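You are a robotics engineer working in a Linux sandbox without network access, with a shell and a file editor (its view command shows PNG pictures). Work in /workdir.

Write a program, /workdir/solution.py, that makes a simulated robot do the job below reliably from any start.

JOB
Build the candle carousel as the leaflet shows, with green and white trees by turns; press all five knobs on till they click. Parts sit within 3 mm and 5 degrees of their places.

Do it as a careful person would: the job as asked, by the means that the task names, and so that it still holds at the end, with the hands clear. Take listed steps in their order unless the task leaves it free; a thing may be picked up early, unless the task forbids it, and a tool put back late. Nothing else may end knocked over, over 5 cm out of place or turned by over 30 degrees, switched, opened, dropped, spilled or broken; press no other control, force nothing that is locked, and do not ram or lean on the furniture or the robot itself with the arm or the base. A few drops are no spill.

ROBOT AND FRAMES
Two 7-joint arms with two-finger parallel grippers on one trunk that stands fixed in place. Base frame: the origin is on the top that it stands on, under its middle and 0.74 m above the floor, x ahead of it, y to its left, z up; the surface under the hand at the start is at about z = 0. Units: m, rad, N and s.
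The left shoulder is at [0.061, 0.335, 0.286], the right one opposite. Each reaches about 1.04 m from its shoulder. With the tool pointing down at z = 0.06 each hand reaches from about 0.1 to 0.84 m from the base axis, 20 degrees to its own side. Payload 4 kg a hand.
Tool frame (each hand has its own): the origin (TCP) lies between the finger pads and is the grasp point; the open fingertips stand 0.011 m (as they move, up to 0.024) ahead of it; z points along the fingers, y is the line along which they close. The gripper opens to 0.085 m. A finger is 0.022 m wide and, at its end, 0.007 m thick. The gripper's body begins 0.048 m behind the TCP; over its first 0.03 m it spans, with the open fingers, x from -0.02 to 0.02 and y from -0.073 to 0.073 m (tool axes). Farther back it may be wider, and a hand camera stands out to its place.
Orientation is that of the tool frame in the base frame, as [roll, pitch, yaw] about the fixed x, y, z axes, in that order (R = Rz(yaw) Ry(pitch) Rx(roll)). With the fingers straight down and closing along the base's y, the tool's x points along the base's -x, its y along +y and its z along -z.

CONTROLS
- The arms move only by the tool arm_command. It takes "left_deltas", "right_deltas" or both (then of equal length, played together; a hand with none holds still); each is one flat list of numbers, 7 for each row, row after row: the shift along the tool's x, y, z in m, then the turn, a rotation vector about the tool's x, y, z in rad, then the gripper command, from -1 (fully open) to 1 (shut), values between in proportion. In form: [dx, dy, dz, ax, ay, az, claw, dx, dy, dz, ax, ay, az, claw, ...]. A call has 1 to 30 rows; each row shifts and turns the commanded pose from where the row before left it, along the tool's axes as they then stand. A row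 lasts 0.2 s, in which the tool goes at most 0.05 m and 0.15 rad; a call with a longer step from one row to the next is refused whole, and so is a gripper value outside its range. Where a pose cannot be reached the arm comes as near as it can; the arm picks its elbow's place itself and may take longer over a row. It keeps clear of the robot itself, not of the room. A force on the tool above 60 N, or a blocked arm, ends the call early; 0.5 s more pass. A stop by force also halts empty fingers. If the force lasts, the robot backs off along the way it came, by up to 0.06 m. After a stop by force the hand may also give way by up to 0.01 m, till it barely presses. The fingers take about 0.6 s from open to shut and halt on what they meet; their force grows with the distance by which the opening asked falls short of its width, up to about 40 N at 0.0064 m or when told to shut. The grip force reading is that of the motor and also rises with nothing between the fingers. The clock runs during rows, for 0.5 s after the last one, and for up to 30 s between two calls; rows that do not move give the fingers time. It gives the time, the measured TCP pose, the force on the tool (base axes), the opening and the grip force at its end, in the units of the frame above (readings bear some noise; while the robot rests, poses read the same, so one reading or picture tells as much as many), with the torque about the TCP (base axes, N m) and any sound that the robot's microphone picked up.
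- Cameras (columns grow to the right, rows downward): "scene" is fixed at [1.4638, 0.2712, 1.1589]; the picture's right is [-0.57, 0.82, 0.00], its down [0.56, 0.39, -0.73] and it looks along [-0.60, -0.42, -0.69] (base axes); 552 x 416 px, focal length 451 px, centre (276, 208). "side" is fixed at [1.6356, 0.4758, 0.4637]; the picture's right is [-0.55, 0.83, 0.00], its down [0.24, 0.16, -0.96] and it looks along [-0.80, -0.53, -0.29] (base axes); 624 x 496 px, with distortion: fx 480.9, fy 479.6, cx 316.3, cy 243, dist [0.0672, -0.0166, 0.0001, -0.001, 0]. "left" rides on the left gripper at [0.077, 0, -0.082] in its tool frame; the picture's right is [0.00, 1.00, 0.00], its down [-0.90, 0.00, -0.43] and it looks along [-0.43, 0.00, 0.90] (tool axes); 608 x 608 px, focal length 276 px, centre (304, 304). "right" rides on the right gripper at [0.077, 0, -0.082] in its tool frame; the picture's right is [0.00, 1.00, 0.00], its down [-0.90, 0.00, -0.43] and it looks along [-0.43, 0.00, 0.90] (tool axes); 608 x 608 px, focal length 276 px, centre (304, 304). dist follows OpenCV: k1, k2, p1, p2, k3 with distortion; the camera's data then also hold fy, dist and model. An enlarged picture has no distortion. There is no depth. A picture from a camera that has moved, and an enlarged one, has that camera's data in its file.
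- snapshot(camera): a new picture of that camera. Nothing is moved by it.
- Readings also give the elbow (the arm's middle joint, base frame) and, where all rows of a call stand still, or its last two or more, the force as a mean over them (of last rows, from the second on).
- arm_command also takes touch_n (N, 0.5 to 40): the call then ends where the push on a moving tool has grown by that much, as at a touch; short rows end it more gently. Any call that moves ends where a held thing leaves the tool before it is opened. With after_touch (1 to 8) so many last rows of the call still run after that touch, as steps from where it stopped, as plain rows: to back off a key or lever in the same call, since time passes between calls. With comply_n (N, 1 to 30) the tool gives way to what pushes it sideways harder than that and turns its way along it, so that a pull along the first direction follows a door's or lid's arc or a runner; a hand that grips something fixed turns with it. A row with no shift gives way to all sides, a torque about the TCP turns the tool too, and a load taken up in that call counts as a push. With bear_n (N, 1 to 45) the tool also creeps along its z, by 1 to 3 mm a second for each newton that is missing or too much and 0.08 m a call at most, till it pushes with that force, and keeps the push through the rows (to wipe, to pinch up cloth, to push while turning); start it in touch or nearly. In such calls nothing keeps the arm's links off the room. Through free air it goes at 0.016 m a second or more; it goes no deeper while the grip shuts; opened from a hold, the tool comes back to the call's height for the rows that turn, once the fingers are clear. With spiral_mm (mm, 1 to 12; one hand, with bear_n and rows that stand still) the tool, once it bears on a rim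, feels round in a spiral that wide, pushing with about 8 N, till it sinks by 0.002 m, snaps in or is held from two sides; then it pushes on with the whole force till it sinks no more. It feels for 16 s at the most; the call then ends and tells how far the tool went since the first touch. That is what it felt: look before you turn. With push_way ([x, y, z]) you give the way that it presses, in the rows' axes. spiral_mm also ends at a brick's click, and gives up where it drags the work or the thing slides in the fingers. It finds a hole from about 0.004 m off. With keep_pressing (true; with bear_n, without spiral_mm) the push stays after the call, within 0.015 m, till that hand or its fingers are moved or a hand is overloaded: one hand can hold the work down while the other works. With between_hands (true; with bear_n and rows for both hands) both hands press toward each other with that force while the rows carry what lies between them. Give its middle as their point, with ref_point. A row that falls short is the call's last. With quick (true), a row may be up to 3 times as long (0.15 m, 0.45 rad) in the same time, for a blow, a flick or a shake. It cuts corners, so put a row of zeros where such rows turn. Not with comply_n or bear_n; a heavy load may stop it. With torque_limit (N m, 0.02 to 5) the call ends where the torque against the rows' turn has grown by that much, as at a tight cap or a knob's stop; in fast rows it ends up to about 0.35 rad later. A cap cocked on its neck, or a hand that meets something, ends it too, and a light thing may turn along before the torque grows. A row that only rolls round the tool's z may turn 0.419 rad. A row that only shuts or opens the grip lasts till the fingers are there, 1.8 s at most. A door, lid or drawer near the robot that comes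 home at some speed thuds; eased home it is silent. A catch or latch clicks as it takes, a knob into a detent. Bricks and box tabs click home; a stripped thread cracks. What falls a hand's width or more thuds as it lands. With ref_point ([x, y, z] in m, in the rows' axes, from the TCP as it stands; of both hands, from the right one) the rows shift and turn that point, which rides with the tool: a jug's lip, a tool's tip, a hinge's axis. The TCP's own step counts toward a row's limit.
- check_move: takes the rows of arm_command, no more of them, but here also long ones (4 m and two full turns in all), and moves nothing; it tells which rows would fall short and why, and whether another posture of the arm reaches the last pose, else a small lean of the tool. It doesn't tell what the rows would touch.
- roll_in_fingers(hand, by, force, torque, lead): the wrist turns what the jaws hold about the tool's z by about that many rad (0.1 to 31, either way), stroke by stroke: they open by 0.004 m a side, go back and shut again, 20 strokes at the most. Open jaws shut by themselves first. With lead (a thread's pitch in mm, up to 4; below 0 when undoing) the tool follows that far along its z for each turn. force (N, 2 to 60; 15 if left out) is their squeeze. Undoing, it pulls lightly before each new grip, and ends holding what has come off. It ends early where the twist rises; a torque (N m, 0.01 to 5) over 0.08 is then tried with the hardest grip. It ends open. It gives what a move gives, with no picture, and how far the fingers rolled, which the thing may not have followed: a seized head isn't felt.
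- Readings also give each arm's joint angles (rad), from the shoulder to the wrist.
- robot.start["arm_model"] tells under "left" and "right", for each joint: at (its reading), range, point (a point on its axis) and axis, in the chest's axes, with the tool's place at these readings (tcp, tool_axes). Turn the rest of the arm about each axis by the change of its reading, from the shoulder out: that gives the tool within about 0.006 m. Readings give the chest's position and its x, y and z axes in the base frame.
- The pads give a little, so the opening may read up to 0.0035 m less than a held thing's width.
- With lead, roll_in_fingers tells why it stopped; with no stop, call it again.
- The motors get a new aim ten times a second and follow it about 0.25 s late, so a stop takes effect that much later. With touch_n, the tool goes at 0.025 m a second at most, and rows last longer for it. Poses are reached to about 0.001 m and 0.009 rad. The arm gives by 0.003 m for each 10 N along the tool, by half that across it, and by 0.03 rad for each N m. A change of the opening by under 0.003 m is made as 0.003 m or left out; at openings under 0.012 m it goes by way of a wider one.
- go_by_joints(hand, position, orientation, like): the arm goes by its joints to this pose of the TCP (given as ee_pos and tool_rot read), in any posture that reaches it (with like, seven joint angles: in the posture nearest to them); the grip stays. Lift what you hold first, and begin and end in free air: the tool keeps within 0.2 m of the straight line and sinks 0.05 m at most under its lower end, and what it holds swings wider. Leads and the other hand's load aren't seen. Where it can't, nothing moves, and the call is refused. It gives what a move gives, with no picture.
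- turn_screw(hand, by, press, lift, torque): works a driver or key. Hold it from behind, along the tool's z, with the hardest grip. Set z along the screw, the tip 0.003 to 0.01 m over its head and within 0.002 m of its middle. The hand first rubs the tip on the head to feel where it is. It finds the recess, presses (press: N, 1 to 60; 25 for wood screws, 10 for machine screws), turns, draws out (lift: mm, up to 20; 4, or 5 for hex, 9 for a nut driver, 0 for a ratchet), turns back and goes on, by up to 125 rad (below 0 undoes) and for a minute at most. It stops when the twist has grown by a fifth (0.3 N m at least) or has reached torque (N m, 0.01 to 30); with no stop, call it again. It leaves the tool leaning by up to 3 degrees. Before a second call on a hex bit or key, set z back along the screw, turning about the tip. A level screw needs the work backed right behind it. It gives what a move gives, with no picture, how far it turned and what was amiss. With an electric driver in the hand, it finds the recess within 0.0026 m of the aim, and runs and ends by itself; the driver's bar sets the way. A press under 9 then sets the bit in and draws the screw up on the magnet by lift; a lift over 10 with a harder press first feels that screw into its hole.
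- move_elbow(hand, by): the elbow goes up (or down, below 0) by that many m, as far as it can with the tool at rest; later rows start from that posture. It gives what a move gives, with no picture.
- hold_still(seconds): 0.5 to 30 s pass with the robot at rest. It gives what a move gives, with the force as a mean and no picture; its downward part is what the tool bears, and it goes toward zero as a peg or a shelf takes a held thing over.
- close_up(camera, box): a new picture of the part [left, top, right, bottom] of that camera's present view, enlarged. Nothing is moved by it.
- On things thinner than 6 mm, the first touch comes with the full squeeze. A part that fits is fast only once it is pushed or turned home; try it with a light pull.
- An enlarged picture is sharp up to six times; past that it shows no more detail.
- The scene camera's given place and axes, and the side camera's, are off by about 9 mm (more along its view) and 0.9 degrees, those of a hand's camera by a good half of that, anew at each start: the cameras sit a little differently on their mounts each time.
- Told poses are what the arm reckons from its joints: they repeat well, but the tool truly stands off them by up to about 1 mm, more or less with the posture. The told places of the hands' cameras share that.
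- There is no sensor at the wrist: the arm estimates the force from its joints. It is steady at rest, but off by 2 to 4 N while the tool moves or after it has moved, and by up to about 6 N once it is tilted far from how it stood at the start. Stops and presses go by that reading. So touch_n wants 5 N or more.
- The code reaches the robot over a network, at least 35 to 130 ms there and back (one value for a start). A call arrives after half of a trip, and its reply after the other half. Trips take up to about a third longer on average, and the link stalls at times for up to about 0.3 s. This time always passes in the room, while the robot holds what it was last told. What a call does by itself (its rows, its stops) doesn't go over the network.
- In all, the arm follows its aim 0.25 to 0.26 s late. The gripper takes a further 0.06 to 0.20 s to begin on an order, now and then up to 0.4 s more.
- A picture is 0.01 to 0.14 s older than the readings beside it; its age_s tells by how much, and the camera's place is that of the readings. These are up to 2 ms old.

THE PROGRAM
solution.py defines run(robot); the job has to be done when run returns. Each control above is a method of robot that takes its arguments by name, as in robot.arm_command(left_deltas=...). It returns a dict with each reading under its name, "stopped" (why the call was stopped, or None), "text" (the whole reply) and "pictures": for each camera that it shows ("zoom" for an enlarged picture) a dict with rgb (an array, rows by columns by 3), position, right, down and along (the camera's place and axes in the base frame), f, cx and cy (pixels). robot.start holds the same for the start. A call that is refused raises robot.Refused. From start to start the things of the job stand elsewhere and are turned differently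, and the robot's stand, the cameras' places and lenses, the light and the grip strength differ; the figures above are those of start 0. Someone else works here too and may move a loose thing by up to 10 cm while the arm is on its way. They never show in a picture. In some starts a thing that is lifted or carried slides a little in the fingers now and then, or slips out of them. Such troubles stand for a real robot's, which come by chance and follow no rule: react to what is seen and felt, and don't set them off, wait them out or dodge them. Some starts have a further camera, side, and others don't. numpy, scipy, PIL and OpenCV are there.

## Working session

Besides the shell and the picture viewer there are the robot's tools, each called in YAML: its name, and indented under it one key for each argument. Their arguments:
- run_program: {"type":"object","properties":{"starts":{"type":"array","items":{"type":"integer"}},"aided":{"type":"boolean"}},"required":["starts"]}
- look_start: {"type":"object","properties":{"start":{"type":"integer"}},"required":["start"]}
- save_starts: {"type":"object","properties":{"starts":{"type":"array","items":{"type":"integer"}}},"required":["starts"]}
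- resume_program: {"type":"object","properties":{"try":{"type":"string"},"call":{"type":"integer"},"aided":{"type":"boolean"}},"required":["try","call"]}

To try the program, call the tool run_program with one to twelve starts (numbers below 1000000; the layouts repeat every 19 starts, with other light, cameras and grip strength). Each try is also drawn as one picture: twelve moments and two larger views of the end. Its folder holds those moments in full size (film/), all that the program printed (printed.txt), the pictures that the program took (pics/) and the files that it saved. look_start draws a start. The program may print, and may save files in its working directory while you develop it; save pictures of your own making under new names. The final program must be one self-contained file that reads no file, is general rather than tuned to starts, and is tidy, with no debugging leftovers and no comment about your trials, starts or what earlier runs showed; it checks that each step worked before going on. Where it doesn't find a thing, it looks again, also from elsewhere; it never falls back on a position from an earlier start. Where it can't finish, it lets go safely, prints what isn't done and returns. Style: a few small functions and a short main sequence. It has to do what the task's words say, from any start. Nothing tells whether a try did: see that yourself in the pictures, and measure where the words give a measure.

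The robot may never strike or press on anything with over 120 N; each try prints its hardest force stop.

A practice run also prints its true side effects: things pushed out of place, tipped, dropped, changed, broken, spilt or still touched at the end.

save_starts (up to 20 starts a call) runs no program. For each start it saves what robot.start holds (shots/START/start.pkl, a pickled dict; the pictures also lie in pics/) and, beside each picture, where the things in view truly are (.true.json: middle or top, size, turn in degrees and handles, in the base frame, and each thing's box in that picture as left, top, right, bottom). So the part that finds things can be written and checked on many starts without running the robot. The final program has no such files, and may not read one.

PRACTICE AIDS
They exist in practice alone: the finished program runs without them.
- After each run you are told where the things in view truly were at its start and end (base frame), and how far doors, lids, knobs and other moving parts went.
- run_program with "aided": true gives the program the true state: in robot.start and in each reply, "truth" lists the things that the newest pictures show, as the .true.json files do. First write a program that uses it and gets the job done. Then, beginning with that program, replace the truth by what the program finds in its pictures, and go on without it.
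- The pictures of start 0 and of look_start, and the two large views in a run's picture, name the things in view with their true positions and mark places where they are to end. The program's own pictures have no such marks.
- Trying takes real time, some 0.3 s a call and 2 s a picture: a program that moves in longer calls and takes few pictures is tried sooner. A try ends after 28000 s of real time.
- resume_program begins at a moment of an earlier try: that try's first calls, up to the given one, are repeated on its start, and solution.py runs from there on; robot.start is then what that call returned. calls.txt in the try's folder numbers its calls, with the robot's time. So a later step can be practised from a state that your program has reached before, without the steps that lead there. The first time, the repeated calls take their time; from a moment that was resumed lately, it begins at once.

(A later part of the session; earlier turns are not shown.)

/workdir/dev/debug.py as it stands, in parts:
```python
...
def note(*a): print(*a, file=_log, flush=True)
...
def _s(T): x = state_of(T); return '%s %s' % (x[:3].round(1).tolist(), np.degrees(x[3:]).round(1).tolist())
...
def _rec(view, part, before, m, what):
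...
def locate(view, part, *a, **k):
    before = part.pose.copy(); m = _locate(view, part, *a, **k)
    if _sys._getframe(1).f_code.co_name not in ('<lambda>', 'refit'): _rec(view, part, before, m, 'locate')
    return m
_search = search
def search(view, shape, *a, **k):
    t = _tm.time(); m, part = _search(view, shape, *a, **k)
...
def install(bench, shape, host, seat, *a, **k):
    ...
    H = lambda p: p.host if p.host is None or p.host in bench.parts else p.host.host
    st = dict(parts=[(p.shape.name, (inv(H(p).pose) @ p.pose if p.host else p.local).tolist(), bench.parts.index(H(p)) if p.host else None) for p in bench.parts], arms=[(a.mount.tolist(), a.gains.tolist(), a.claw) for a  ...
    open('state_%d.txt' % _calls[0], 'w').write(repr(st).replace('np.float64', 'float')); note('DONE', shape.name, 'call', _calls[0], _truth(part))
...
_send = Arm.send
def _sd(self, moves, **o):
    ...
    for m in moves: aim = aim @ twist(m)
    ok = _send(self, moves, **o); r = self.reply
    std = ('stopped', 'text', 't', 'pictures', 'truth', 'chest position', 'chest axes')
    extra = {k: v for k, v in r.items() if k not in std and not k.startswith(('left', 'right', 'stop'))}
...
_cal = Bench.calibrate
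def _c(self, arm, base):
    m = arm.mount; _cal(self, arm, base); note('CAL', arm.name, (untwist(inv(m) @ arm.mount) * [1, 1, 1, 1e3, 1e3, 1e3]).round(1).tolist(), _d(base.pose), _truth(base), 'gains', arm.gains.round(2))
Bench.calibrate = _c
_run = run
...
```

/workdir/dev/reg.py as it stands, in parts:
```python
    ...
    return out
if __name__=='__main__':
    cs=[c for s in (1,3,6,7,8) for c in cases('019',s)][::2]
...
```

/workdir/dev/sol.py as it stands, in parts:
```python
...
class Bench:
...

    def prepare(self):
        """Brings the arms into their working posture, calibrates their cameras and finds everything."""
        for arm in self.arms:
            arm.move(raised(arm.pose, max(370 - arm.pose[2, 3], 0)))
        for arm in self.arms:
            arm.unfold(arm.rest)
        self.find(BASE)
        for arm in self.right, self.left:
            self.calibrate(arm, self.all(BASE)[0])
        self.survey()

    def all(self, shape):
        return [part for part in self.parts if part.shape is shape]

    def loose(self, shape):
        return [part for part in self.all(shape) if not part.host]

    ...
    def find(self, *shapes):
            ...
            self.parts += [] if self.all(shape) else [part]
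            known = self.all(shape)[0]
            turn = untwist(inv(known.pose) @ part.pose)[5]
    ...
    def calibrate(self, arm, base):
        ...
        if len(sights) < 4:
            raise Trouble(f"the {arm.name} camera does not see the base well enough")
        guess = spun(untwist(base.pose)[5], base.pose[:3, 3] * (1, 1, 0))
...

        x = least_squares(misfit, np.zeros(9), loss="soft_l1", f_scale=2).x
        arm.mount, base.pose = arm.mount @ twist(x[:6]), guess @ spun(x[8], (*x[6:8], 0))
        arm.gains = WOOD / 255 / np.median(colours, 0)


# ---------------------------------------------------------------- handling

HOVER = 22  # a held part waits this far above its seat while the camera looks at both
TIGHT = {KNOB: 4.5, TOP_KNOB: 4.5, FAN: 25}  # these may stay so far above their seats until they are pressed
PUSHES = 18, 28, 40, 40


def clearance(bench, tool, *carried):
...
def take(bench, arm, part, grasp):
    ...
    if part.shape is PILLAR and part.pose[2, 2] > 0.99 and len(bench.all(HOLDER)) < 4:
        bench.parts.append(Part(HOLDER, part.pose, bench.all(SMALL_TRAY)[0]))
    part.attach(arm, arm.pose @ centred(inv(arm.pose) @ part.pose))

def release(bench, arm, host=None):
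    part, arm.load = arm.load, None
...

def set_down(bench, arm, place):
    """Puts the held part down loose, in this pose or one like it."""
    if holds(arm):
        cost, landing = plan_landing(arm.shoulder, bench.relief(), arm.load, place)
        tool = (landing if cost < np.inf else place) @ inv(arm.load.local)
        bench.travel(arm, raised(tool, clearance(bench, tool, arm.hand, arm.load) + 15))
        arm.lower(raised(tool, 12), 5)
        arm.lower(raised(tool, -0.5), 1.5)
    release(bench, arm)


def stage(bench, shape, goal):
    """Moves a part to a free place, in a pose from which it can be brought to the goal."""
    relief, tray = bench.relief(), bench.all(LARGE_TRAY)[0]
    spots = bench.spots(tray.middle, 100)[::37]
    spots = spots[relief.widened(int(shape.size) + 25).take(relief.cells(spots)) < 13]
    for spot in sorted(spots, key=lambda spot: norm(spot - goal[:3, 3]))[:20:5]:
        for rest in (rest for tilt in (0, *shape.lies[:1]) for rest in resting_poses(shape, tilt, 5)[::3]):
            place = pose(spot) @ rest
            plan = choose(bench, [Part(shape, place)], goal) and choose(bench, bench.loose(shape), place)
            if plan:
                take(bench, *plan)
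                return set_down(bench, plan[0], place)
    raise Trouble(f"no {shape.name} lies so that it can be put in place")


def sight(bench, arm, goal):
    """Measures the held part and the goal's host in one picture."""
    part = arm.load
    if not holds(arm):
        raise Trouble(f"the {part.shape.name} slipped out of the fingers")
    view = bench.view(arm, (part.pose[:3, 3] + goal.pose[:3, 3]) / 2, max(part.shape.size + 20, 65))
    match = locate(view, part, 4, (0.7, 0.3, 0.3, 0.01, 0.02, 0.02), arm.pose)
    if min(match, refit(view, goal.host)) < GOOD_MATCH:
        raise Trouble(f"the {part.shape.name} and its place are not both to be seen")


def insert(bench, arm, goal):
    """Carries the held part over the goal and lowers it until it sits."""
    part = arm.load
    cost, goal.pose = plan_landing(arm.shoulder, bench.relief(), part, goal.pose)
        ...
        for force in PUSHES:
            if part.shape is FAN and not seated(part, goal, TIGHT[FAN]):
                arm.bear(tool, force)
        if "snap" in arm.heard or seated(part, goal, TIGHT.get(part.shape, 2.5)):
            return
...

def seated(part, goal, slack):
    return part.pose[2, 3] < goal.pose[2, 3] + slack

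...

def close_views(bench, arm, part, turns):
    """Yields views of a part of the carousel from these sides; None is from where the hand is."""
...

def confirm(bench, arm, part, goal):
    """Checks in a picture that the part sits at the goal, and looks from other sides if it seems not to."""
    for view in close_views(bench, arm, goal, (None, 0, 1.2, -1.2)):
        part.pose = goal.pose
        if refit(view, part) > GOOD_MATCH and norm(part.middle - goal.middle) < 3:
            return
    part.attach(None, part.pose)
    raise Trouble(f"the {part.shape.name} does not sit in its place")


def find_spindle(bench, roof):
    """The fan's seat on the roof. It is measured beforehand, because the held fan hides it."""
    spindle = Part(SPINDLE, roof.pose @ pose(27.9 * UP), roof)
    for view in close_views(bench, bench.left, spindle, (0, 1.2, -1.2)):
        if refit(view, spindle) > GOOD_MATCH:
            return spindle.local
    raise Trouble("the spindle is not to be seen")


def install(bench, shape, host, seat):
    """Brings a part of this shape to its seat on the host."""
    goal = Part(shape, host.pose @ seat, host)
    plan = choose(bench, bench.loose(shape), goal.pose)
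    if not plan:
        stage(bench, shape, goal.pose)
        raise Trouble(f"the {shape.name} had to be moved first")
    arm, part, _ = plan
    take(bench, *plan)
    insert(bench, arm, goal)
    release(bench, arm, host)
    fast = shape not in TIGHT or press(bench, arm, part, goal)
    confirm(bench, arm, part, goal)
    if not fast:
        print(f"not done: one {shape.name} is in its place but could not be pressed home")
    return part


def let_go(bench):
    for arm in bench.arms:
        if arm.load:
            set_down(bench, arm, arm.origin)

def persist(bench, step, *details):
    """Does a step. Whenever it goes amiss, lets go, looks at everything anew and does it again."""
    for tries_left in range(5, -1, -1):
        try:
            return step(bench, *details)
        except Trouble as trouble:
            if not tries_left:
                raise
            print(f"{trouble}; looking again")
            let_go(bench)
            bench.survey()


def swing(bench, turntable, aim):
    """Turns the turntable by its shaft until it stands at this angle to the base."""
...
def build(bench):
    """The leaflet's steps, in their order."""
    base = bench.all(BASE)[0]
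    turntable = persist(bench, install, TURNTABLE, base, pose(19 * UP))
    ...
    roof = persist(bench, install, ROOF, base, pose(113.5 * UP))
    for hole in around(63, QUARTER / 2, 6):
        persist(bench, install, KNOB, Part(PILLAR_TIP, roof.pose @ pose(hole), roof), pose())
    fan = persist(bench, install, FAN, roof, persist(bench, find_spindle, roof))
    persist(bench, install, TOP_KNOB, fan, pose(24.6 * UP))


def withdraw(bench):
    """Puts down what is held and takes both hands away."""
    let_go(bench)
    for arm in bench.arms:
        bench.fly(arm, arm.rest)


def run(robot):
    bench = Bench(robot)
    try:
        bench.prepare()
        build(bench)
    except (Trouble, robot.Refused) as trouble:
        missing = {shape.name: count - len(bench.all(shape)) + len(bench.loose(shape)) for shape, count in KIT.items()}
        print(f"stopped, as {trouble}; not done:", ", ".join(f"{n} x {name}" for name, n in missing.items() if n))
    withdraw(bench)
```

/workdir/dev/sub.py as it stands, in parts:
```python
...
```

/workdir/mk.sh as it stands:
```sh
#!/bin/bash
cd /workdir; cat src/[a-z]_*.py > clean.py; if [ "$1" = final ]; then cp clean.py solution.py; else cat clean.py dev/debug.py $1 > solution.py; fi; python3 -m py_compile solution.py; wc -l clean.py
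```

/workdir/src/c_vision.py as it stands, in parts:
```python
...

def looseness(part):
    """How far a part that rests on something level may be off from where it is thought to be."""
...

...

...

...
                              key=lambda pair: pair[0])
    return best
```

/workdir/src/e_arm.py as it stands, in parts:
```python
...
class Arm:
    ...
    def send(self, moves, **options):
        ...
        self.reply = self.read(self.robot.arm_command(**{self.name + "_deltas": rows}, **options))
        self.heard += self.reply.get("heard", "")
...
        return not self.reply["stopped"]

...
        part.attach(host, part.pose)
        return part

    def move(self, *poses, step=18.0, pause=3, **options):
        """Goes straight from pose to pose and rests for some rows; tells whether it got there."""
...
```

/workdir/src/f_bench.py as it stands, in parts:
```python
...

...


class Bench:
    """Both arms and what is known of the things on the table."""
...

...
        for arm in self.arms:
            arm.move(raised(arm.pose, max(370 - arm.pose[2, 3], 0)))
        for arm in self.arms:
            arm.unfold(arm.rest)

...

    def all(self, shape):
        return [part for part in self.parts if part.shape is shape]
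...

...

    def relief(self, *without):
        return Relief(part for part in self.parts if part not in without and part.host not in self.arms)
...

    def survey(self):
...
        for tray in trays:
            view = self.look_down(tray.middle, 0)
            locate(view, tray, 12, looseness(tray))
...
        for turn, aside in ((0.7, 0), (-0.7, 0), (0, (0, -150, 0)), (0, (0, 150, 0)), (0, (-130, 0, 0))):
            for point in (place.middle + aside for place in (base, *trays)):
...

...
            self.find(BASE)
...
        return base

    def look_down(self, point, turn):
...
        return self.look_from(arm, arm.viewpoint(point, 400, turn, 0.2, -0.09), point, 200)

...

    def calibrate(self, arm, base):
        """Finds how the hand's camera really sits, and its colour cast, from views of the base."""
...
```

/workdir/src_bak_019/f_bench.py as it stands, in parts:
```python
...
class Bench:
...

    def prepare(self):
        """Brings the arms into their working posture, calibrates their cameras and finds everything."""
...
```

```bash
cd /workdir; PYTHONPATH=dev python3 - <<'E'
from sub import *
# ---- vision: any pose from several views
s=open('/workdir/src/c_vision.py').read().rstrip('\n')+'''


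def find_pose(views, part):
    """Fits a part that lies about where it is thought to be, but tilted any way; tells how well it matches."""
    shape, step = part.shape, part.shape.size / 6
    shifts, guesses = step * grid(*[range(-5, 6)] * 3), []
    for tilt, spin in itertools.product(np.arange(0, 2.2 if shape.lies else 1, 0.24), np.arange(0, shape.period or 0.1, 0.26)):
        for way in circle(np.sin(tilt), 0.3):
            trial = Part(shape, twist([*part.middle, *polar(tilt, way)]) @ spun(spin, -shape.middle))
            scores = sum(view.sweep(trial, shifts, step / 2) for view in views)
            guesses.append((scores.max(), pose(shifts[scores.argmax()]) @ trial.pose))

    def match(trial, sigma):
        return fit(views, trial, sigma)[0] * min(max(view.tint(trial)[0] for view in views) / 0.7, 1)

    best = 1.1 * match(part, looseness(part))
    for _, place in sorted(guesses, key=lambda guess: -guess[0])[:10]:
        trial = Part(shape, place)
        best, part.pose = max((best, part.pose), (match(trial, (step, step, step, 0.2, 0.2, 0.2)), trial.pose),
                              key=lambda pair: pair[0])
    return best


'''
open('/workdir/src/c_vision.py','w').write(s)
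# ---- arm: notice at once when the load is gone
sub('e','''        self.heard += self.reply.get("heard", "")
''','''        self.heard += self.reply.get("heard", "")
        if self.load and abs(self.opening - self.load.shape.grip[0]) > 2.5:
            raise Trouble(f"the {self.unload().shape.name} slipped out of the fingers")
''')
sub('e','''    def move(self, *poses''','''    def unload(self, host=None):
        part, self.load = self.load, None
        part.attach(host, part.pose)
        return part

    def move(self, *poses''')
# ---- bench
between('f','    def prepare','    def all','''    def unfold(self):
        """Brings the arms into their working posture."""
        for arm in self.arms:
            arm.move(raised(arm.pose, max(370 - arm.pose[2, 3], 0)))
        for arm in self.arms:
            arm.unfold(arm.rest)

    def nearest(self, point):
        return min(self.arms, key=lambda arm: norm(arm.shoulder - point))

''')
between('f','    def survey','    def calibrate','''    def survey(self):
        """Finds afresh the leaflet, the trays, the base and all loose parts."""
        known = [part for shape in KIT for part in self.loose(shape)]
        self.find(LEAFLET, *HOMES)
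        self.parts = [part for part in self.parts if part not in known]
        base, trays = self.find_base(), [self.all(shape)[0] for shape in HOMES]
        for tray in trays:
            view = self.look_down(tray.middle, 0)
            locate(view, tray, 12, looseness(tray))
            self.spot(view, tray.middle, 140, HOMES[tray.shape], known)
        lost = [part for part in known if not alike(part, self.parts)]
        for part in lost:
            if self.missing(part.shape) and part.host is None and part.middle[2] > 0:
                self.spot(self.look_down(part.middle, 0), part.middle, 130, [part.shape], known)
        for turn, aside in ((0.7, 0), (-0.7, 0), (0, (0, -150, 0)), (0, (0, 150, 0)), (0, (-130, 0, 0))):
            for point in (place.middle + aside for place in (base, *trays)):
                if any(map(self.missing, KIT)):
                    self.spot(self.look_down(point, turn), point, 200, KIT, known)

    def find_base(self):
        base = self.all(BASE)[0]
        view = self.look_down(base.middle, 0)
        if refit(view, base) < GOOD_MATCH:
            turn = base.pose[:3, :3]
            self.find(BASE)
            base.pose = pose(base.pose[:3, 3], turn)
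            view = self.look_down(base.middle, 0)
            refit(view, base)
        find_turn(view, base, QUARTER / 2)
        refit(view, base)
        return base

    def look_down(self, point, turn):
        arm, point = self.nearest(point), point * (1, 1, 0) + 12 * UP
        return self.look_from(arm, arm.viewpoint(point, 400, turn, 0.2, -0.09), point, 200)

    def look_round(self, arm, point, radius):
        """Yields close views of a point from those sides that the arm reaches."""
        for turn in 0, 1.2, -1.2:
            viewpoint = arm.viewpoint(point, 230, turn, 0, 0.5)
            if strain(arm.shoulder, viewpoint) > 4:
                viewpoint = arm.viewpoint(point, 270, turn, 0.3, 0.15)
            if strain(arm.shoulder, viewpoint) < 4:
                yield self.look_from(arm, viewpoint, point, radius)

    def examine(self, part):
        """Finds from close by how a part lies; tells how well it matches."""
        views = list(self.look_round(self.nearest(part.middle), part.middle, max(3 * part.shape.size, 60)))
        return find_pose(views, part) if views else 0.0

    def spot(self, view, centre, reach, shapes, known):
        """Adds the missing parts of these shapes that the view shows about the centre."""
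        for shape in shapes:
            while self.missing(shape):
                match, part = search(view, shape, self.spots(centre, reach), 2)
                if known and match > GOOD_MATCH / 2 and not (match > GOOD_MATCH and alike(part, known)):
                    match = self.examine(part)
                if match < GOOD_MATCH or alike(part, self.parts):
                    break
                self.parts.append(part)
                view.screens.append(part)

''')
sub('f','''    def relief(self''','''    def missing(self, shape):
        return KIT[shape] - len(self.all(shape))

    def relief(self''')
sub('f','''class Bench:''','''def alike(part, others):
    """Whether one of the others has this part's shape and lies as it does."""
    return any(other.shape is part.shape and norm(other.middle - part.middle) < 6
               and other.pose[:3, 2] @ part.pose[:3, 2] > 0.95 for other in others)


class Bench:''')
E
grep -n "calibrate" -A3 src/f_bench.py | head -20
```

```text
166:    def calibrate(self, arm, base):
167-        """Finds how the hand's camera really sits, and its colour cast, from views of the base."""
168-        sights, colours = [], []
169-        for aside, distance, turn, tilt in ((0, 300, 0, 0), (0, 300, 1.3, 0), (90, 420, 0.6, 0.45),
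```

```bash
cd /workdir; PYTHONPATH=dev python3 - <<'E'
from sub import *
between('f','    def unfold','    def nearest','''    def prepare(self):
        """Brings the arms into their working posture and calibrates their cameras."""
        for arm in self.arms:
            arm.move(raised(arm.pose, max(370 - arm.pose[2, 3], 0)))
        for arm in self.arms:
            arm.unfold(arm.rest)
        for _ in range(3):
            self.find(BASE)
            if all(self.calibrate(arm, self.one(BASE)) for arm in (self.right, self.left)):
                return
        raise Trouble("the cameras do not see the base well enough")

''')
sub('f','''    def loose(self''','''    def one(self, shape):
        return self.all(shape)[0]

    def loose(self''')
between('f','        lost = [part','        for turn, aside','''        for part in known:
            point = part.middle
            if self.missing(part.shape) and not alike(part, self.parts):
                self.spot(self.look_down(point, 0), point, 130, [part.shape], known)
                if self.missing(part.shape) and self.examine(part) > GOOD_MATCH and not alike(part, self.parts):
                    self.parts.append(part)
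''')
sub('f','self.all(shape)[0] for shape in HOMES','self.one(shape) for shape in HOMES')
sub('f','base = self.all(BASE)[0]','base = self.one(BASE)')
sub('f','known = self.all(shape)[0]','known = self.one(shape)')
sub('f','''from views of the base."""''','''from views of the base.

        Tells whether the views agree."""''')
sub('f','''            raise Trouble(f"the {arm.name} camera does not see the base well enough")''','''            return False''')
between('f','        x = least_squares',None,'''        x = least_squares(misfit, np.zeros(9), loss="soft_l1", f_scale=2).x
        if abs(misfit(x)).max() > 5:
            return False
        arm.mount, base.pose = arm.mount @ twist(x[:6]), guess @ spun(x[8], (*x[6:8], 0))
        arm.gains = WOOD / 255 / np.median(colours, 0)
        return True


''')
# ---- work
sub('g','bench.all(SMALL_TRAY)[0]','bench.one(SMALL_TRAY)')
sub('g','bench.all(BASE)[0]','bench.one(BASE)')
between('g','def release','def insert','''def set_down(bench, arm, place):
    """Puts the held part down loose, in this pose or one like it."""
    cost, landing = plan_landing(arm.shoulder, bench.relief(), arm.load, place)
    tool = (landing if cost < np.inf else place) @ inv(arm.load.local)
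    bench.travel(arm, raised(tool, clearance(bench, tool, arm.hand, arm.load) + 15))
    if arm.lower(raised(tool, 12), 5):
        arm.lower(raised(tool, -0.5), 1.5)
    back_off(bench, arm, arm.unload())


def free_places(bench, part, goal):
    """Yields poses in which the part could rest on a tray, with room about it."""
    shape, relief = part.shape, bench.relief(part)
    spots = np.vstack([bench.spots(bench.one(tray).middle, 110) for tray in HOMES])[::29]
    spots = spots[spots[:, 2] > 5]
    spots = spots[np.argsort(norm(spots - goal[:3, 3], axis=1))]
    for share, tilt in itertools.product((0.5, 0.1, 0.9), (0, *shape.lies[-1:])[shape is PILLAR:]):
        for rest in resting_poses(shape, tilt, 5)[::3]:
            free = spots[relief.lifts(put(pose(spots) @ rest, shape.cloud(8)), 25)[0] < 1]
            if len(free):
                yield pose(free[int(share * len(free))]) @ rest


def stage(bench, part, goal):
    """Moves a part to a pose from which it can be brought to the goal; gives the plan for that."""
    for place in free_places(bench, part, goal):
        plan = choose(bench, [Part(part.shape, place)], goal) and choose(bench, [part], place)
        if plan:
            take(bench, *plan)
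            set_down(bench, plan[0], place)
            return choose(bench, [part], goal)
    return None


def sight(bench, arm, goal):
    """Measures the held part, which may have slid down between the pads, and the goal's host in one picture."""
    part, slides = arm.load, np.arange(0, 15, 0.5)
    view = bench.view(arm, (part.pose[:3, 3] + goal.pose[:3, 3]) / 2, max(part.shape.size + 20, 65))
    slide = slides[view.sweep(part, np.outer(slides, -UP), 0.35).argmax()]
    if slide > 1.4:
        part.pose = raised(part.pose, -slide)
    match = locate(view, part, 4, (0.7, 0.3, 0.3, 0.01, 0.02, 0.02), arm.pose)
    if min(match, refit(view, goal.host)) < GOOD_MATCH:
        raise Trouble(f"the {part.shape.name} and its place are not both to be seen")


''')
between('g','def close_views','def let_go','''def confirm(bench, arm, part, goal):
    """Checks in a picture that the part sits at the goal, and looks from other sides if it seems not to."""
    radius = max(part.shape.size + 25, 65)
    for view in itertools.chain([bench.view(arm, goal.middle, radius)], bench.look_round(arm, goal.middle, radius)):
        part.pose = goal.pose
        if refit(view, part) > GOOD_MATCH and norm(part.middle - goal.middle) < 3:
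            return
    part.attach(None, part.pose)
    raise Trouble(f"the {part.shape.name} does not sit in its place")


def find_tip(bench, arm, shape, roof, place):
    """Measures a tip that stands out of the roof, before a held part hides it; gives its pose on the roof."""
    tip = Part(shape, roof.pose @ pose(place), roof)
    for view in bench.look_round(arm, tip.middle, 100):
        if refit(view, tip) > GOOD_MATCH:
            return tip.local
    raise Trouble(f"the {shape.name} is not to be seen")


def fetch(bench, goal):
    """Brings a part to the goal, first of all one that lies in the way; gives the arm and the part."""
    loose, centre = bench.loose(goal.shape), bench.one(BASE).middle
    for part in loose:
        if norm((part.middle - goal.middle)[:2]) < 3 and part.pose[2, 2] > 0.99 and seated(part, goal):
            return bench.nearest(part.middle), part
    if not loose:
        raise Trouble(f"no {goal.shape.name} is to be seen")
    parts = [part for part in loose if norm((part.middle - centre)[:2]) < 110] or loose
    plan = choose(bench, parts, goal.pose) or stage(bench, parts[0], goal.pose)
    if not plan:
        raise Trouble(f"no {goal.shape.name} lies so that it can be put in place")
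    arm, part, _ = plan
    take(bench, *plan)
    insert(bench, arm, goal)
    back_off(bench, arm, arm.unload())
    return arm, part


def install(bench, shape, host, seat):
    """Puts a part of this shape into its seat on the host and makes sure that it is home."""
    goal = Part(shape, host.pose @ seat, host)
    arm, part = fetch(bench, goal)
    fast = shape not in TIGHT or press(bench, arm, part, goal)
    part.attach(host, part.pose)
    confirm(bench, arm, part, goal)
    if not fast:
        print(f"not done: one {shape.name} is in its place but could not be pressed home")
    return part


''')
between('g','def persist','def swing','''def persist(bench, step, *details):
    """Does a step. Whenever it goes amiss, lets go, looks at everything anew and does it again."""
    for attempt in range(TRIES):
        try:
            if attempt:
                let_go(bench)
                bench.survey()
            return step(bench, *details)
        except Trouble as trouble:
            print(trouble)
    raise Trouble(f"a step went amiss {TRIES} times")


''')
sub('g','PUSHES = 18, 28, 40, 40\n','PUSHES = 18, 28, 40, 40\nTRIES = 6\n')
sub('g','not seated(part, goal, TIGHT[FAN])','not seated(part, goal)')
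sub('g','seated(part, goal, TIGHT.get(part.shape, 2.5))','seated(part, goal)')
sub('g','''def seated(part, goal, slack):
    return part.pose[2, 3] < goal.pose[2, 3] + slack''','''def seated(part, goal):
    return -4 < part.pose[2, 3] - goal.pose[2, 3] < TIGHT.get(part.shape, 2.5)''')
between('g','    for hole in around','    persist(bench, install, TOP_KNOB','''    for hole in around(63, QUARTER / 2, 6):
        persist(bench, install, KNOB, roof, persist(bench, find_tip, bench.right, PILLAR_TIP, roof, hole))
    fan = persist(bench, install, FAN, roof, persist(bench, find_tip, bench.left, SPINDLE, roof, 27.9 * UP))
''')
sub('g','''    base = bench.one(BASE)
    turntable''','''    persist(bench, Bench.survey)
    base = bench.one(BASE)
    turntable''')
between('g','def withdraw',None,'''def withdraw(bench):
    """Puts down what is held and takes both hands away."""
    for step in (lambda: let_go(bench), *(functools.partial(bench.fly, arm, arm.rest) for arm in bench.arms)):
        try:
            step()
        except (Trouble, bench.left.robot.Refused) as trouble:
            print(trouble)


def run(robot):
    bench = Bench(robot)
    try:
        bench.prepare()
        build(bench)
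    except (Trouble, robot.Refused) as trouble:
        print(f"stopped, as {trouble}")
    withdraw(bench)
    for shape in KIT:
        left = bench.missing(shape) + len(bench.loose(shape))
        if left:
            print(f"not done: {left} x {shape.name}")
''')
sub('dev/debug.py','''def _c(self, arm, base):
    m = arm.mount; _cal(self, arm, base); note''','''def _c(self, arm, base):
    m = arm.mount; ok = _cal(self, arm, base); note''')
sub('dev/debug.py','''arm.gains.round(2))
''','''arm.gains.round(2), ok); return ok
_fp = find_pose
def find_pose(views, part):
    t = _tm.time(); before = part.pose; m = _fp(views, part)
    for v in views: _rec(v, part, before, m, 'POSE %.0fs' % (_tm.time() - t))
    return m
''')
sub('dev/debug.py','''    ok = _send(self, moves, **o); r = self.reply
''','''    try: ok = _send(self, moves, **o)
    except Trouble: note('  SLIP at', _s(self.pose), self.reply['stopped']); raise
    r = self.reply
''')
E
./mk.sh; cat > dev/s3.py <<'E'
# feasibility of lying parts
from t import *
import sol,types
def mkbench(run,call):
    st=eval(open('/workdir/runs/%s/state_%d.txt'%(run,call)).read())
    b=Bench.__new__(Bench);b.parts=[Part(SH[n],np.array(T)) for n,T,h in st['parts']]
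    for p,(n,T,h) in zip(b.parts,st['parts']): p.host=None if h is None else b.parts[h]
    b.arms=[types.SimpleNamespace(shoulder=np.array(s),name=n) for s,n in zip(st['shoulders'],('left','right'))];b.left,b.right=b.arms
    return b
if __name__=='__main__':
  rng=np.random.default_rng(1)
  calls=sorted(int(f.split('_')[-1][:-4]) for f in glob.glob('/workdir/runs/019_start8/state_*'))
  for idx,shape in ((19,TOP_KNOB),(14,KNOB),(1,GREEN_TREE),(5,PILLAR),(9,CANDLE)):
    if len(sys.argv)>1 and shape.name not in sys.argv[1:]: continue
    done=mkbench('019_start8',calls[idx]);b=mkbench('019_start8',calls[idx-1])
    new=[p for p in done.parts if p.host and p.shape in KIT and not any(q.host and q.shape is p.shape and norm(q.middle-p.middle)<30 for q in b.parts)][0]
    shape=new.shape;goal=new.pose;part=b.loose(shape)[0];home=part.middle;res=[]
    for k in range(12):
        b.parts.remove(part);R=b.relief()
        while True:
            rest=spun(k*np.pi/6)@resting_poses(shape,(shape.lies or (90,))[-1],5)[0]
            c=home+(goal[:3,3]-home)*rng.uniform(0,.6)+rng.normal(0,40,3);c[2]=0;P=pose(c)@rest
            l=R.lifts(put(P,shape.cloud(4)),0,4)
            if l[1]<6.5 and l[1]-l[0]<.5: break
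        part.pose=raised(P,l[0]);b.parts.append(part);t0=time.time()
        pl=choose(b,[part],goal);r='D%d'%np.degrees(state_of(pl[2])[5]) if pl else None
        if not pl:
            for place in free_places(b,part,goal):
                pl=choose(b,[Part(shape,place)],goal) and choose(b,[part],place)
                if pl: r='S'+('u' if place[2,2]>.9 else 'l');break
        res.append('%s(%.0fs)'%(r,time.time()-t0))
    print(shape.name,*res,flush=True)
E
cd dev; timeout 560 python3 s3.py
```

```text
1275 clean.py
top knob D-21(1s) D-21(1s) D-21(1s) D-21(1s) D-21(1s) Sl(3s) D-21(1s) Sl(3s) D-21(1s) D-21(1s) D-21(1s) D-21(1s)
knob Sl(3s) Sl(4s) Sl(4s) None(27s) Sl(4s) Sl(4s) None(24s) Sl(12s) None(26s) D-14(0s) Sl(3s) None(26s)
green tree D-30(1s) D-30(1s) D-30(1s) Sl(14s) None(24s) None(26s) None(26s) None(28s) Sl(18s) D-30(1s) D-30(1s) D-20(1s)
pillar D-9(1s) D-19(1s) Sl(4s) None(46s) D-14(1s) D-9(1s) D-14(1s) Sl(5s) None(40s) D-14(1s) D-34(1s) D-19(1s)
candle None(6s) None(6s) None(6s) None(6s) None(6s) Su(3s) Su(3s) Su(3s) None(5s) None(6s) None(6s) None(6s)
```

```bash
cd /workdir/dev; python3 - <<'E'
s=open('s3.py').read()
s=s.replace("""        if not pl:
            for place""","""        pick=[min(c+awkwardness(a.shoulder,b.relief(part),Relief([part]),part.pose@SPINS@g,shape).min() for c,g in grasps(shape)[::3]) for a in b.arms] if not pl and 0 else None
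        if not pl:
            for place""")
s=s.replace("""        res.append(""","""        if r is None:
            R=b.relief(part);own=Relief([part]);E=Relief([])
            print('   ',shape.name,desc(part.pose),[ '%.1f'%min(c+awkwardness(a.shoulder,rr,own,part.pose@SPINS@g,shape).min() for c,g in grasps(shape)) for a in b.arms for rr in (R,E)],'places',len(list(free_places(b,part,goal))),'good',[int(np.degrees(np.arctan2(p[1,2],p[0,2]))) if p[2,2]<.9 else 'up' for p in list(free_places(b,part,goal))[:9] if choose(b,[Part(shape,p)],goal)] if k%4==0 or k==3 else '')
        res.append(""")
open('s3.py','w').write(s)
E
(timeout 560 python3 s3.py knob pillar > /tmp/a.txt &  timeout 560 python3 s3.py "green tree" candle > /tmp/b.txt; wait); cat /tmp/a.txt /tmp/b.txt
```

```text
    knob [667.17 -86.58   9.  ] tilt 90.0 dir -150 yaw -150.0 ['inf', '4.7', 'inf', '5.4'] places 27 good 
knob Sl(12s) Sl(4s) Sl(4s) D-19(1s) Sl(4s) D-19(1s) D-19(1s) None(30s) Sl(8s) D-14(1s) D-19(1s) Sl(3s)
    pillar [ 623.54 -143.51   13.51] tilt 90.0 dir -150 yaw -150.0 ['inf', '4.9', 'inf', '5.5'] places 21 good 
pillar D-19(1s) D-19(1s) D0(1s) D-34(1s) D-9(1s) D-9(1s) D-14(1s) None(41s) D-9(1s) D0(1s) D-34(1s) D-19(1s)
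    green tree [ 541.85 -193.83   20.13] tilt 100.0 dir 60 yaw -120.0 ['inf', '4.1', 'inf', '4.6'] places 27 good 
    green tree [ 595.21 -336.77   20.14] tilt 100.0 dir 90 yaw -90.0 ['inf', '3.7', '6.5', '4.6'] places 27 good ['up', 180, -90]
    green tree [ 589.87 -277.03   19.73] tilt 100.0 dir -120 yaw 60.0 ['inf', 'inf', 'inf', '4.7'] places 27 good ['up', 180, -90]
    green tree [ 598.8  -285.11   20.13] tilt 100.0 dir -90 yaw 90.0 ['inf', 'inf', 'inf', '4.6'] places 27 good 
    green tree [ 537.88 -243.84   20.11] tilt 100.0 dir -60 yaw 120.0 ['inf', '6.6', 'inf', '4.6'] places 27 good 
green tree D-20(1s) Sl(14s) None(25s) None(33s) Sl(7s) Sl(9s) Sl(6s) Sl(7s) None(32s) None(25s) None(25s) D-20(1s)
    candle [ 775.4  -211.43   19.  ] tilt 90.0 dir 0 yaw 0.0 ['inf', 'inf', '6.4', '6.4'] places 3 good ['up', 'up', 'up']
    candle [ 698.1  -240.64   24.99] tilt 90.0 dir 30 yaw 30.0 ['inf', 'inf', '6.0', '6.0'] places 3 good 
    candle [ 711.12 -359.87   24.69] tilt 90.0 dir 60 yaw 60.0 ['inf', 'inf', '6.0', '6.0'] places 3 good 
    candle [ 630.31 -201.4    24.69] tilt 90.0 dir 90 yaw 90.0 ['4.7', '4.1', '5.7', '4.7'] places 3 good ['up', 'up', 'up']
    candle [ 712.89 -330.41   24.69] tilt 90.0 dir 120 yaw 120.0 ['inf', '6.4', '6.0', '4.7'] places 3 good ['up', 'up', 'up']
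    candle [ 845.65 -248.29   19.  ] tilt 90.0 dir 180 yaw 180.0 ['inf', 'inf', '5.3', '5.3'] places 3 good 
    candle [ 694.72 -187.46   24.99] tilt 90.0 dir -150 yaw -150.0 ['inf', 'inf', '6.7', '5.7'] places 3 good 
    candle [ 708.8  -241.14   24.99] tilt 90.0 dir -90 yaw -90.0 ['inf', 'inf', '7.1', '4.2'] places 3 good 
    candle [ 787.71 -399.05   19.  ] tilt 90.0 dir -30 yaw -30.0 ['inf', 'inf', '6.4', '6.4'] places 3 good 
candle None(10s) None(7s) None(7s) None(10s) None(9s) Su(3s) None(6s) None(7s) Su(3s) None(7s) Su(4s) None(7s)
```

```bash
cd /workdir/dev; cat > s4.py <<'E'
from t import *
import collections
from reg import cases
by=collections.defaultdict(list)
for s in (1,2,3,6,7,8):
    for tag,w in cases('019',s):
        if w!='sight': continue
        v=runview(tag);n,B,T,m=v.d['fits'][0]
        part=min((p for p in v.parts if p.shape.name==n),key=lambda p:norm(p.pose-B));row=[]
        for fake in (0,4,9):
            part.pose=raised(B,fake);slides=np.arange(0,15,.5)
            sc=v.sweep(part,np.outer(slides,-UP),.35);row.append(slides[sc.argmax()]-fake)
        by[n].append(row)
        if max(map(abs,row))>1.2: print(tag,n,row)
for n in by: print(n,np.mean(by[n],0),np.std(by[n],0))
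E
python3 s4.py > /tmp/a.txt & cat > s5.py <<'E'
from t import *
import re
log=open('/workdir/runs/019_start7/log.txt').read()
tags=re.findall(r'(v\d+) \w+ by reach_around',log)[-2:]
vs=[runview('019.7/'+t) for t in tags]
n,B,T,m=vs[0].d['fits'][0]
for v in vs: v.screens=[s for s in v.screens if norm(s.pose[:3,3]-B[:3,3])>15]
p=Part(SH[n],B);t0=time.time();print(tags,find_pose(vs[:1],p),desc(p.pose),p.middle,time.time()-t0)
print([x for x in vs[0].d['truth'] if 'candle' in x['name'] and x['tilt']])
show([draw(vs[0],[p])],1,.7)
E
python3 s5.py; wait; cat /tmp/a.txt
```

```text
['v080', 'v087'] 0.4236087980555621 [641.23 -61.59  10.7 ] tilt 28.2 dir 73 yaw -6.1 [642.41 -57.75  18.19] 1.4239234924316406
[{'name': 'carousel candle', 'centre': [0.643, -0.059, 0.017], 'size': [0.038, 0.038, 0.017], 'yaw': 19.0, 'tilt': 34, 'foot_top_z': [-0.004, 0.038]}]
019.1/v047 pillar [np.float64(2.5), np.float64(-1.5), np.float64(2.5)]
019.1/v050 pillar [np.float64(1.0), np.float64(-1.5), np.float64(1.5)]
019.1/v053 pillar [np.float64(2.0), np.float64(-1.5), np.float64(0.0)]
019.1/v085 knob [np.float64(1.5), np.float64(1.0), np.float64(1.0)]
019.2/v038 pillar [np.float64(0.0), np.float64(-2.0), np.float64(1.5)]
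019.2/v041 pillar [np.float64(0.0), np.float64(-1.5), np.float64(0.5)]
019.2/v048 pillar [np.float64(0.0), np.float64(-1.5), np.float64(-1.5)]
019.2/v051 candle [np.float64(0.0), np.float64(-1.5), np.float64(-3.0)]
019.2/v064 roof [np.float64(4.5), np.float64(5.0), np.float64(5.0)]
019.2/v065 roof [np.float64(1.5), np.float64(2.0), np.float64(1.5)]
019.3/v040 pillar [np.float64(0.0), np.float64(-2.0), np.float64(-1.5)]
019.3/v043 pillar [np.float64(0.0), np.float64(-1.5), np.float64(-1.5)]
019.3/v046 pillar [np.float64(0.0), np.float64(-1.5), np.float64(-1.0)]
019.3/v052 candle [np.float64(2.5), np.float64(3.0), np.float64(3.0)]
019.6/v041 pillar [np.float64(0.5), np.float64(-2.0), np.float64(0.5)]
019.6/v048 pillar [np.float64(0.5), np.float64(-2.0), np.float64(0.5)]
019.6/v054 pillar [np.float64(0.0), np.float64(-2.0), np.float64(-2.0)]
019.7/v038 pillar [np.float64(0.0), np.float64(-1.0), np.float64(-1.5)]
019.7/v041 pillar [np.float64(0.0), np.float64(-1.5), np.float64(-0.5)]
019.7/v044 pillar [np.float64(0.0), np.float64(-1.5), np.float64(0.0)]
019.7/v047 pillar [np.float64(0.0), np.float64(-1.5), np.float64(0.5)]
019.8/v038 pillar [np.float64(0.0), np.float64(-1.5), np.float64(-2.0)]
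019.8/v041 pillar [np.float64(0.0), np.float64(-1.5), np.float64(0.0)]
019.8/v044 pillar [np.float64(0.0), np.float64(-1.5), np.float64(-0.5)]
019.8/v047 pillar [np.float64(0.0), np.float64(-1.0), np.float64(2.0)]
019.8/v073 knob [np.float64(0.0), np.float64(-1.5), np.float64(-0.5)]
turntable [ 0.   -0.58 -0.17] [0.   0.19 0.47]
green tree [ 0.   -0.17 -0.12] [0.   0.24 0.3 ]
white tree [0.04 0.   0.  ] [0.14 0.2  0.2 ]
pillar [ 0.27 -1.27 -0.12] [0.62 0.72 1.2 ]
candle [ 0.15 -0.17 -0.18] [0.42 0.7  0.8 ]
roof [0.83 0.94 1.  ] [1.37 1.55 1.47]
knob [0.38 0.26 0.33] [0.37 0.55 0.5 ]
fan [ 0.06 -0.06  0.06] [0.17 0.3  0.3 ]
top knob [0.5 0.5 0.5] [0. 0. 0.]
```

```bash
cd /workdir; PYTHONPATH=dev python3 - <<'E'
from sub import *
between('g','def sight','def insert','''def sight(bench, arm, goal):
    """Measures the held part and the goal's host in one picture."""
    part = arm.load
    view = bench.view(arm, (part.pose[:3, 3] + goal.pose[:3, 3]) / 2, max(part.shape.size + 20, 65))
    if min(fit_held(view, part, arm.pose), refit(view, goal.host)) < GOOD_MATCH:
        raise Trouble(f"the {part.shape.name} and its place are not both to be seen")


''')
sub('c','def looseness','''def fit_held(view, part, tool):
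    """Measures a part between the pads, where it may have slid down; tells how well it matches."""
    start, slides = part.pose, np.outer(np.arange(0, 15, 0.5), -UP)
    part.pose = pose(slides[view.sweep(part, slides, 0.35).argmax()]) @ start
    match, slid = fit([view], part, (0.2, 0.2, 3, 0.015, 0.015, 0.02), pose(tool[:3, 3]))[0], part.pose
    part.pose = start
    firm = locate(view, part, 4, (0.7, 0.3, 0.3, 0.01, 0.02, 0.02), tool)
    shift = norm(put(part.pose @ inv(start), tool[:3, 3]) - tool[:3, 3])
    if match < firm * (1.15 if shift < 1.3 else 0.85):
        return firm
    part.pose = slid
    return match


def looseness''')
sub('dev/debug.py',"not in ('<lambda>', 'refit')","not in ('<lambda>', 'refit', 'fit_held')")
sub('dev/debug.py',"_search = search\n","""_fh = fit_held
def fit_held(view, part, tool):
    before = part.pose.copy(); m = _fh(view, part, tool); _rec(view, part, before, m, 'held'); return m
_search = search
""")
E
cd dev; cat > s4.py <<'E'
from t import *
import collections
from reg import cases
from multiprocessing import Pool
def one(tag):
    v=runview(tag);n,B,T,m=v.d['fits'][0]
    part=min((p for p in v.parts if p.shape.name==n),key=lambda p:norm(p.pose-B));row=[]
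    for fake in (0,1.5,4,9):
        part.pose=raised(B,fake);m=fit_held(v,part,v.d['tool']);e=(part.pose-T)[:3,3];row.append((norm(e[:2]),e[2],m))
    return tag,n,np.array(row)
if __name__=='__main__':
    by=collections.defaultdict(list)
    for tag,n,row in Pool(2).map(one,[t for s in (1,2,3,6,7,8) for t,w in cases('019',s) if w=='sight']):
        by[n].append(row)
        if row[0,0]>.4 or row[:,0].max()>1.5: print(tag,n,row.ravel())
    for n in by: a=np.array(by[n]);print(n,'lat',a[:,:,0].mean(0),'max',a[:,:,0].max(0),'z',a[:,:,1].mean(0),'m min',a[:,:,2].min(0))
E
python3 s4.py
```

```text
019.1/v085 knob [ 0.48 -1.27  0.8   0.47 -1.25  0.8   0.47 -1.25  0.8   0.47 -1.25  0.8 ]
019.2/v051 candle [0.01 0.   0.69 0.26 0.49 0.64 1.82 4.12 0.41 1.2  2.84 0.45]
019.2/v064 roof [ 2.25 -4.57  0.54  2.25 -4.57  0.54  2.25 -4.57  0.54  2.25 -4.57  0.54]
019.2/v107 knob [ 0.67 -1.04  0.64  0.67 -1.04  0.64  0.67 -1.04  0.64  0.67 -1.04  0.64]
019.3/v065 candle [ 0.04 -0.04  0.68  1.67  1.66  0.5   0.32  1.05  0.42  0.32  1.05  0.42]
turntable lat [0.01 0.07 0.02 0.02] max [0.04 0.13 0.03 0.03] z [0.01 0.64 0.02 0.02] m min [0.36 0.34 0.36 0.36]
green tree lat [0.06 0.33 0.33 0.33] max [0.13 0.88 0.88 0.88] z [-0.    0.07  0.07  0.07] m min [0.55 0.56 0.56 0.56]
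white tree lat [0.04 0.3  0.3  0.3 ] max [0.19 0.77 0.77 0.77] z [-0.    0.04  0.04  0.04] m min [0.52 0.5  0.5  0.5 ]
pillar lat [0.04 0.54 0.55 0.39] max [0.17 0.69 1.31 1.2 ] z [0.05 1.31 1.34 0.23] m min [0.23 0.27 0.3  0.22]
candle lat [0.02 0.12 0.13 0.11] max [0.23 1.67 1.82 1.2 ] z [-0.07 -0.03  0.04  0.01] m min [0.6  0.5  0.41 0.42]
roof lat [0.26 0.35 0.41 0.41] max [2.25 2.25 2.25 2.25] z [-0.5  -0.35 -0.65 -0.65] m min [0.31 0.28 0.26 0.26]
knob lat [0.08 0.29 0.26 0.26] max [0.67 0.91 0.67 0.67] z [-0.14 -0.45 -0.52 -0.53] m min [0.59 0.58 0.58 0.58]
fan lat [0.01 0.16 0.06 0.06] max [0.02 0.84 0.17 0.17] z [-0.02  0.08 -0.06 -0.06] m min [0.38 0.35 0.38 0.38]
top knob lat [0.02 0.11 0.11 0.11] max [0.02 0.11 0.11 0.11] z [0.   0.08 0.08 0.08] m min [0.65 0.63 0.63 0.63]
```

```bash
cd /workdir; ./mk.sh; python3 -m pyflakes clean.py 2>&1 | head; grep -n "holds(arm\|release(\|close_views\|find_spindle" clean.py
```

```text
1285 clean.py
python3.13: No module named pyflakes
```

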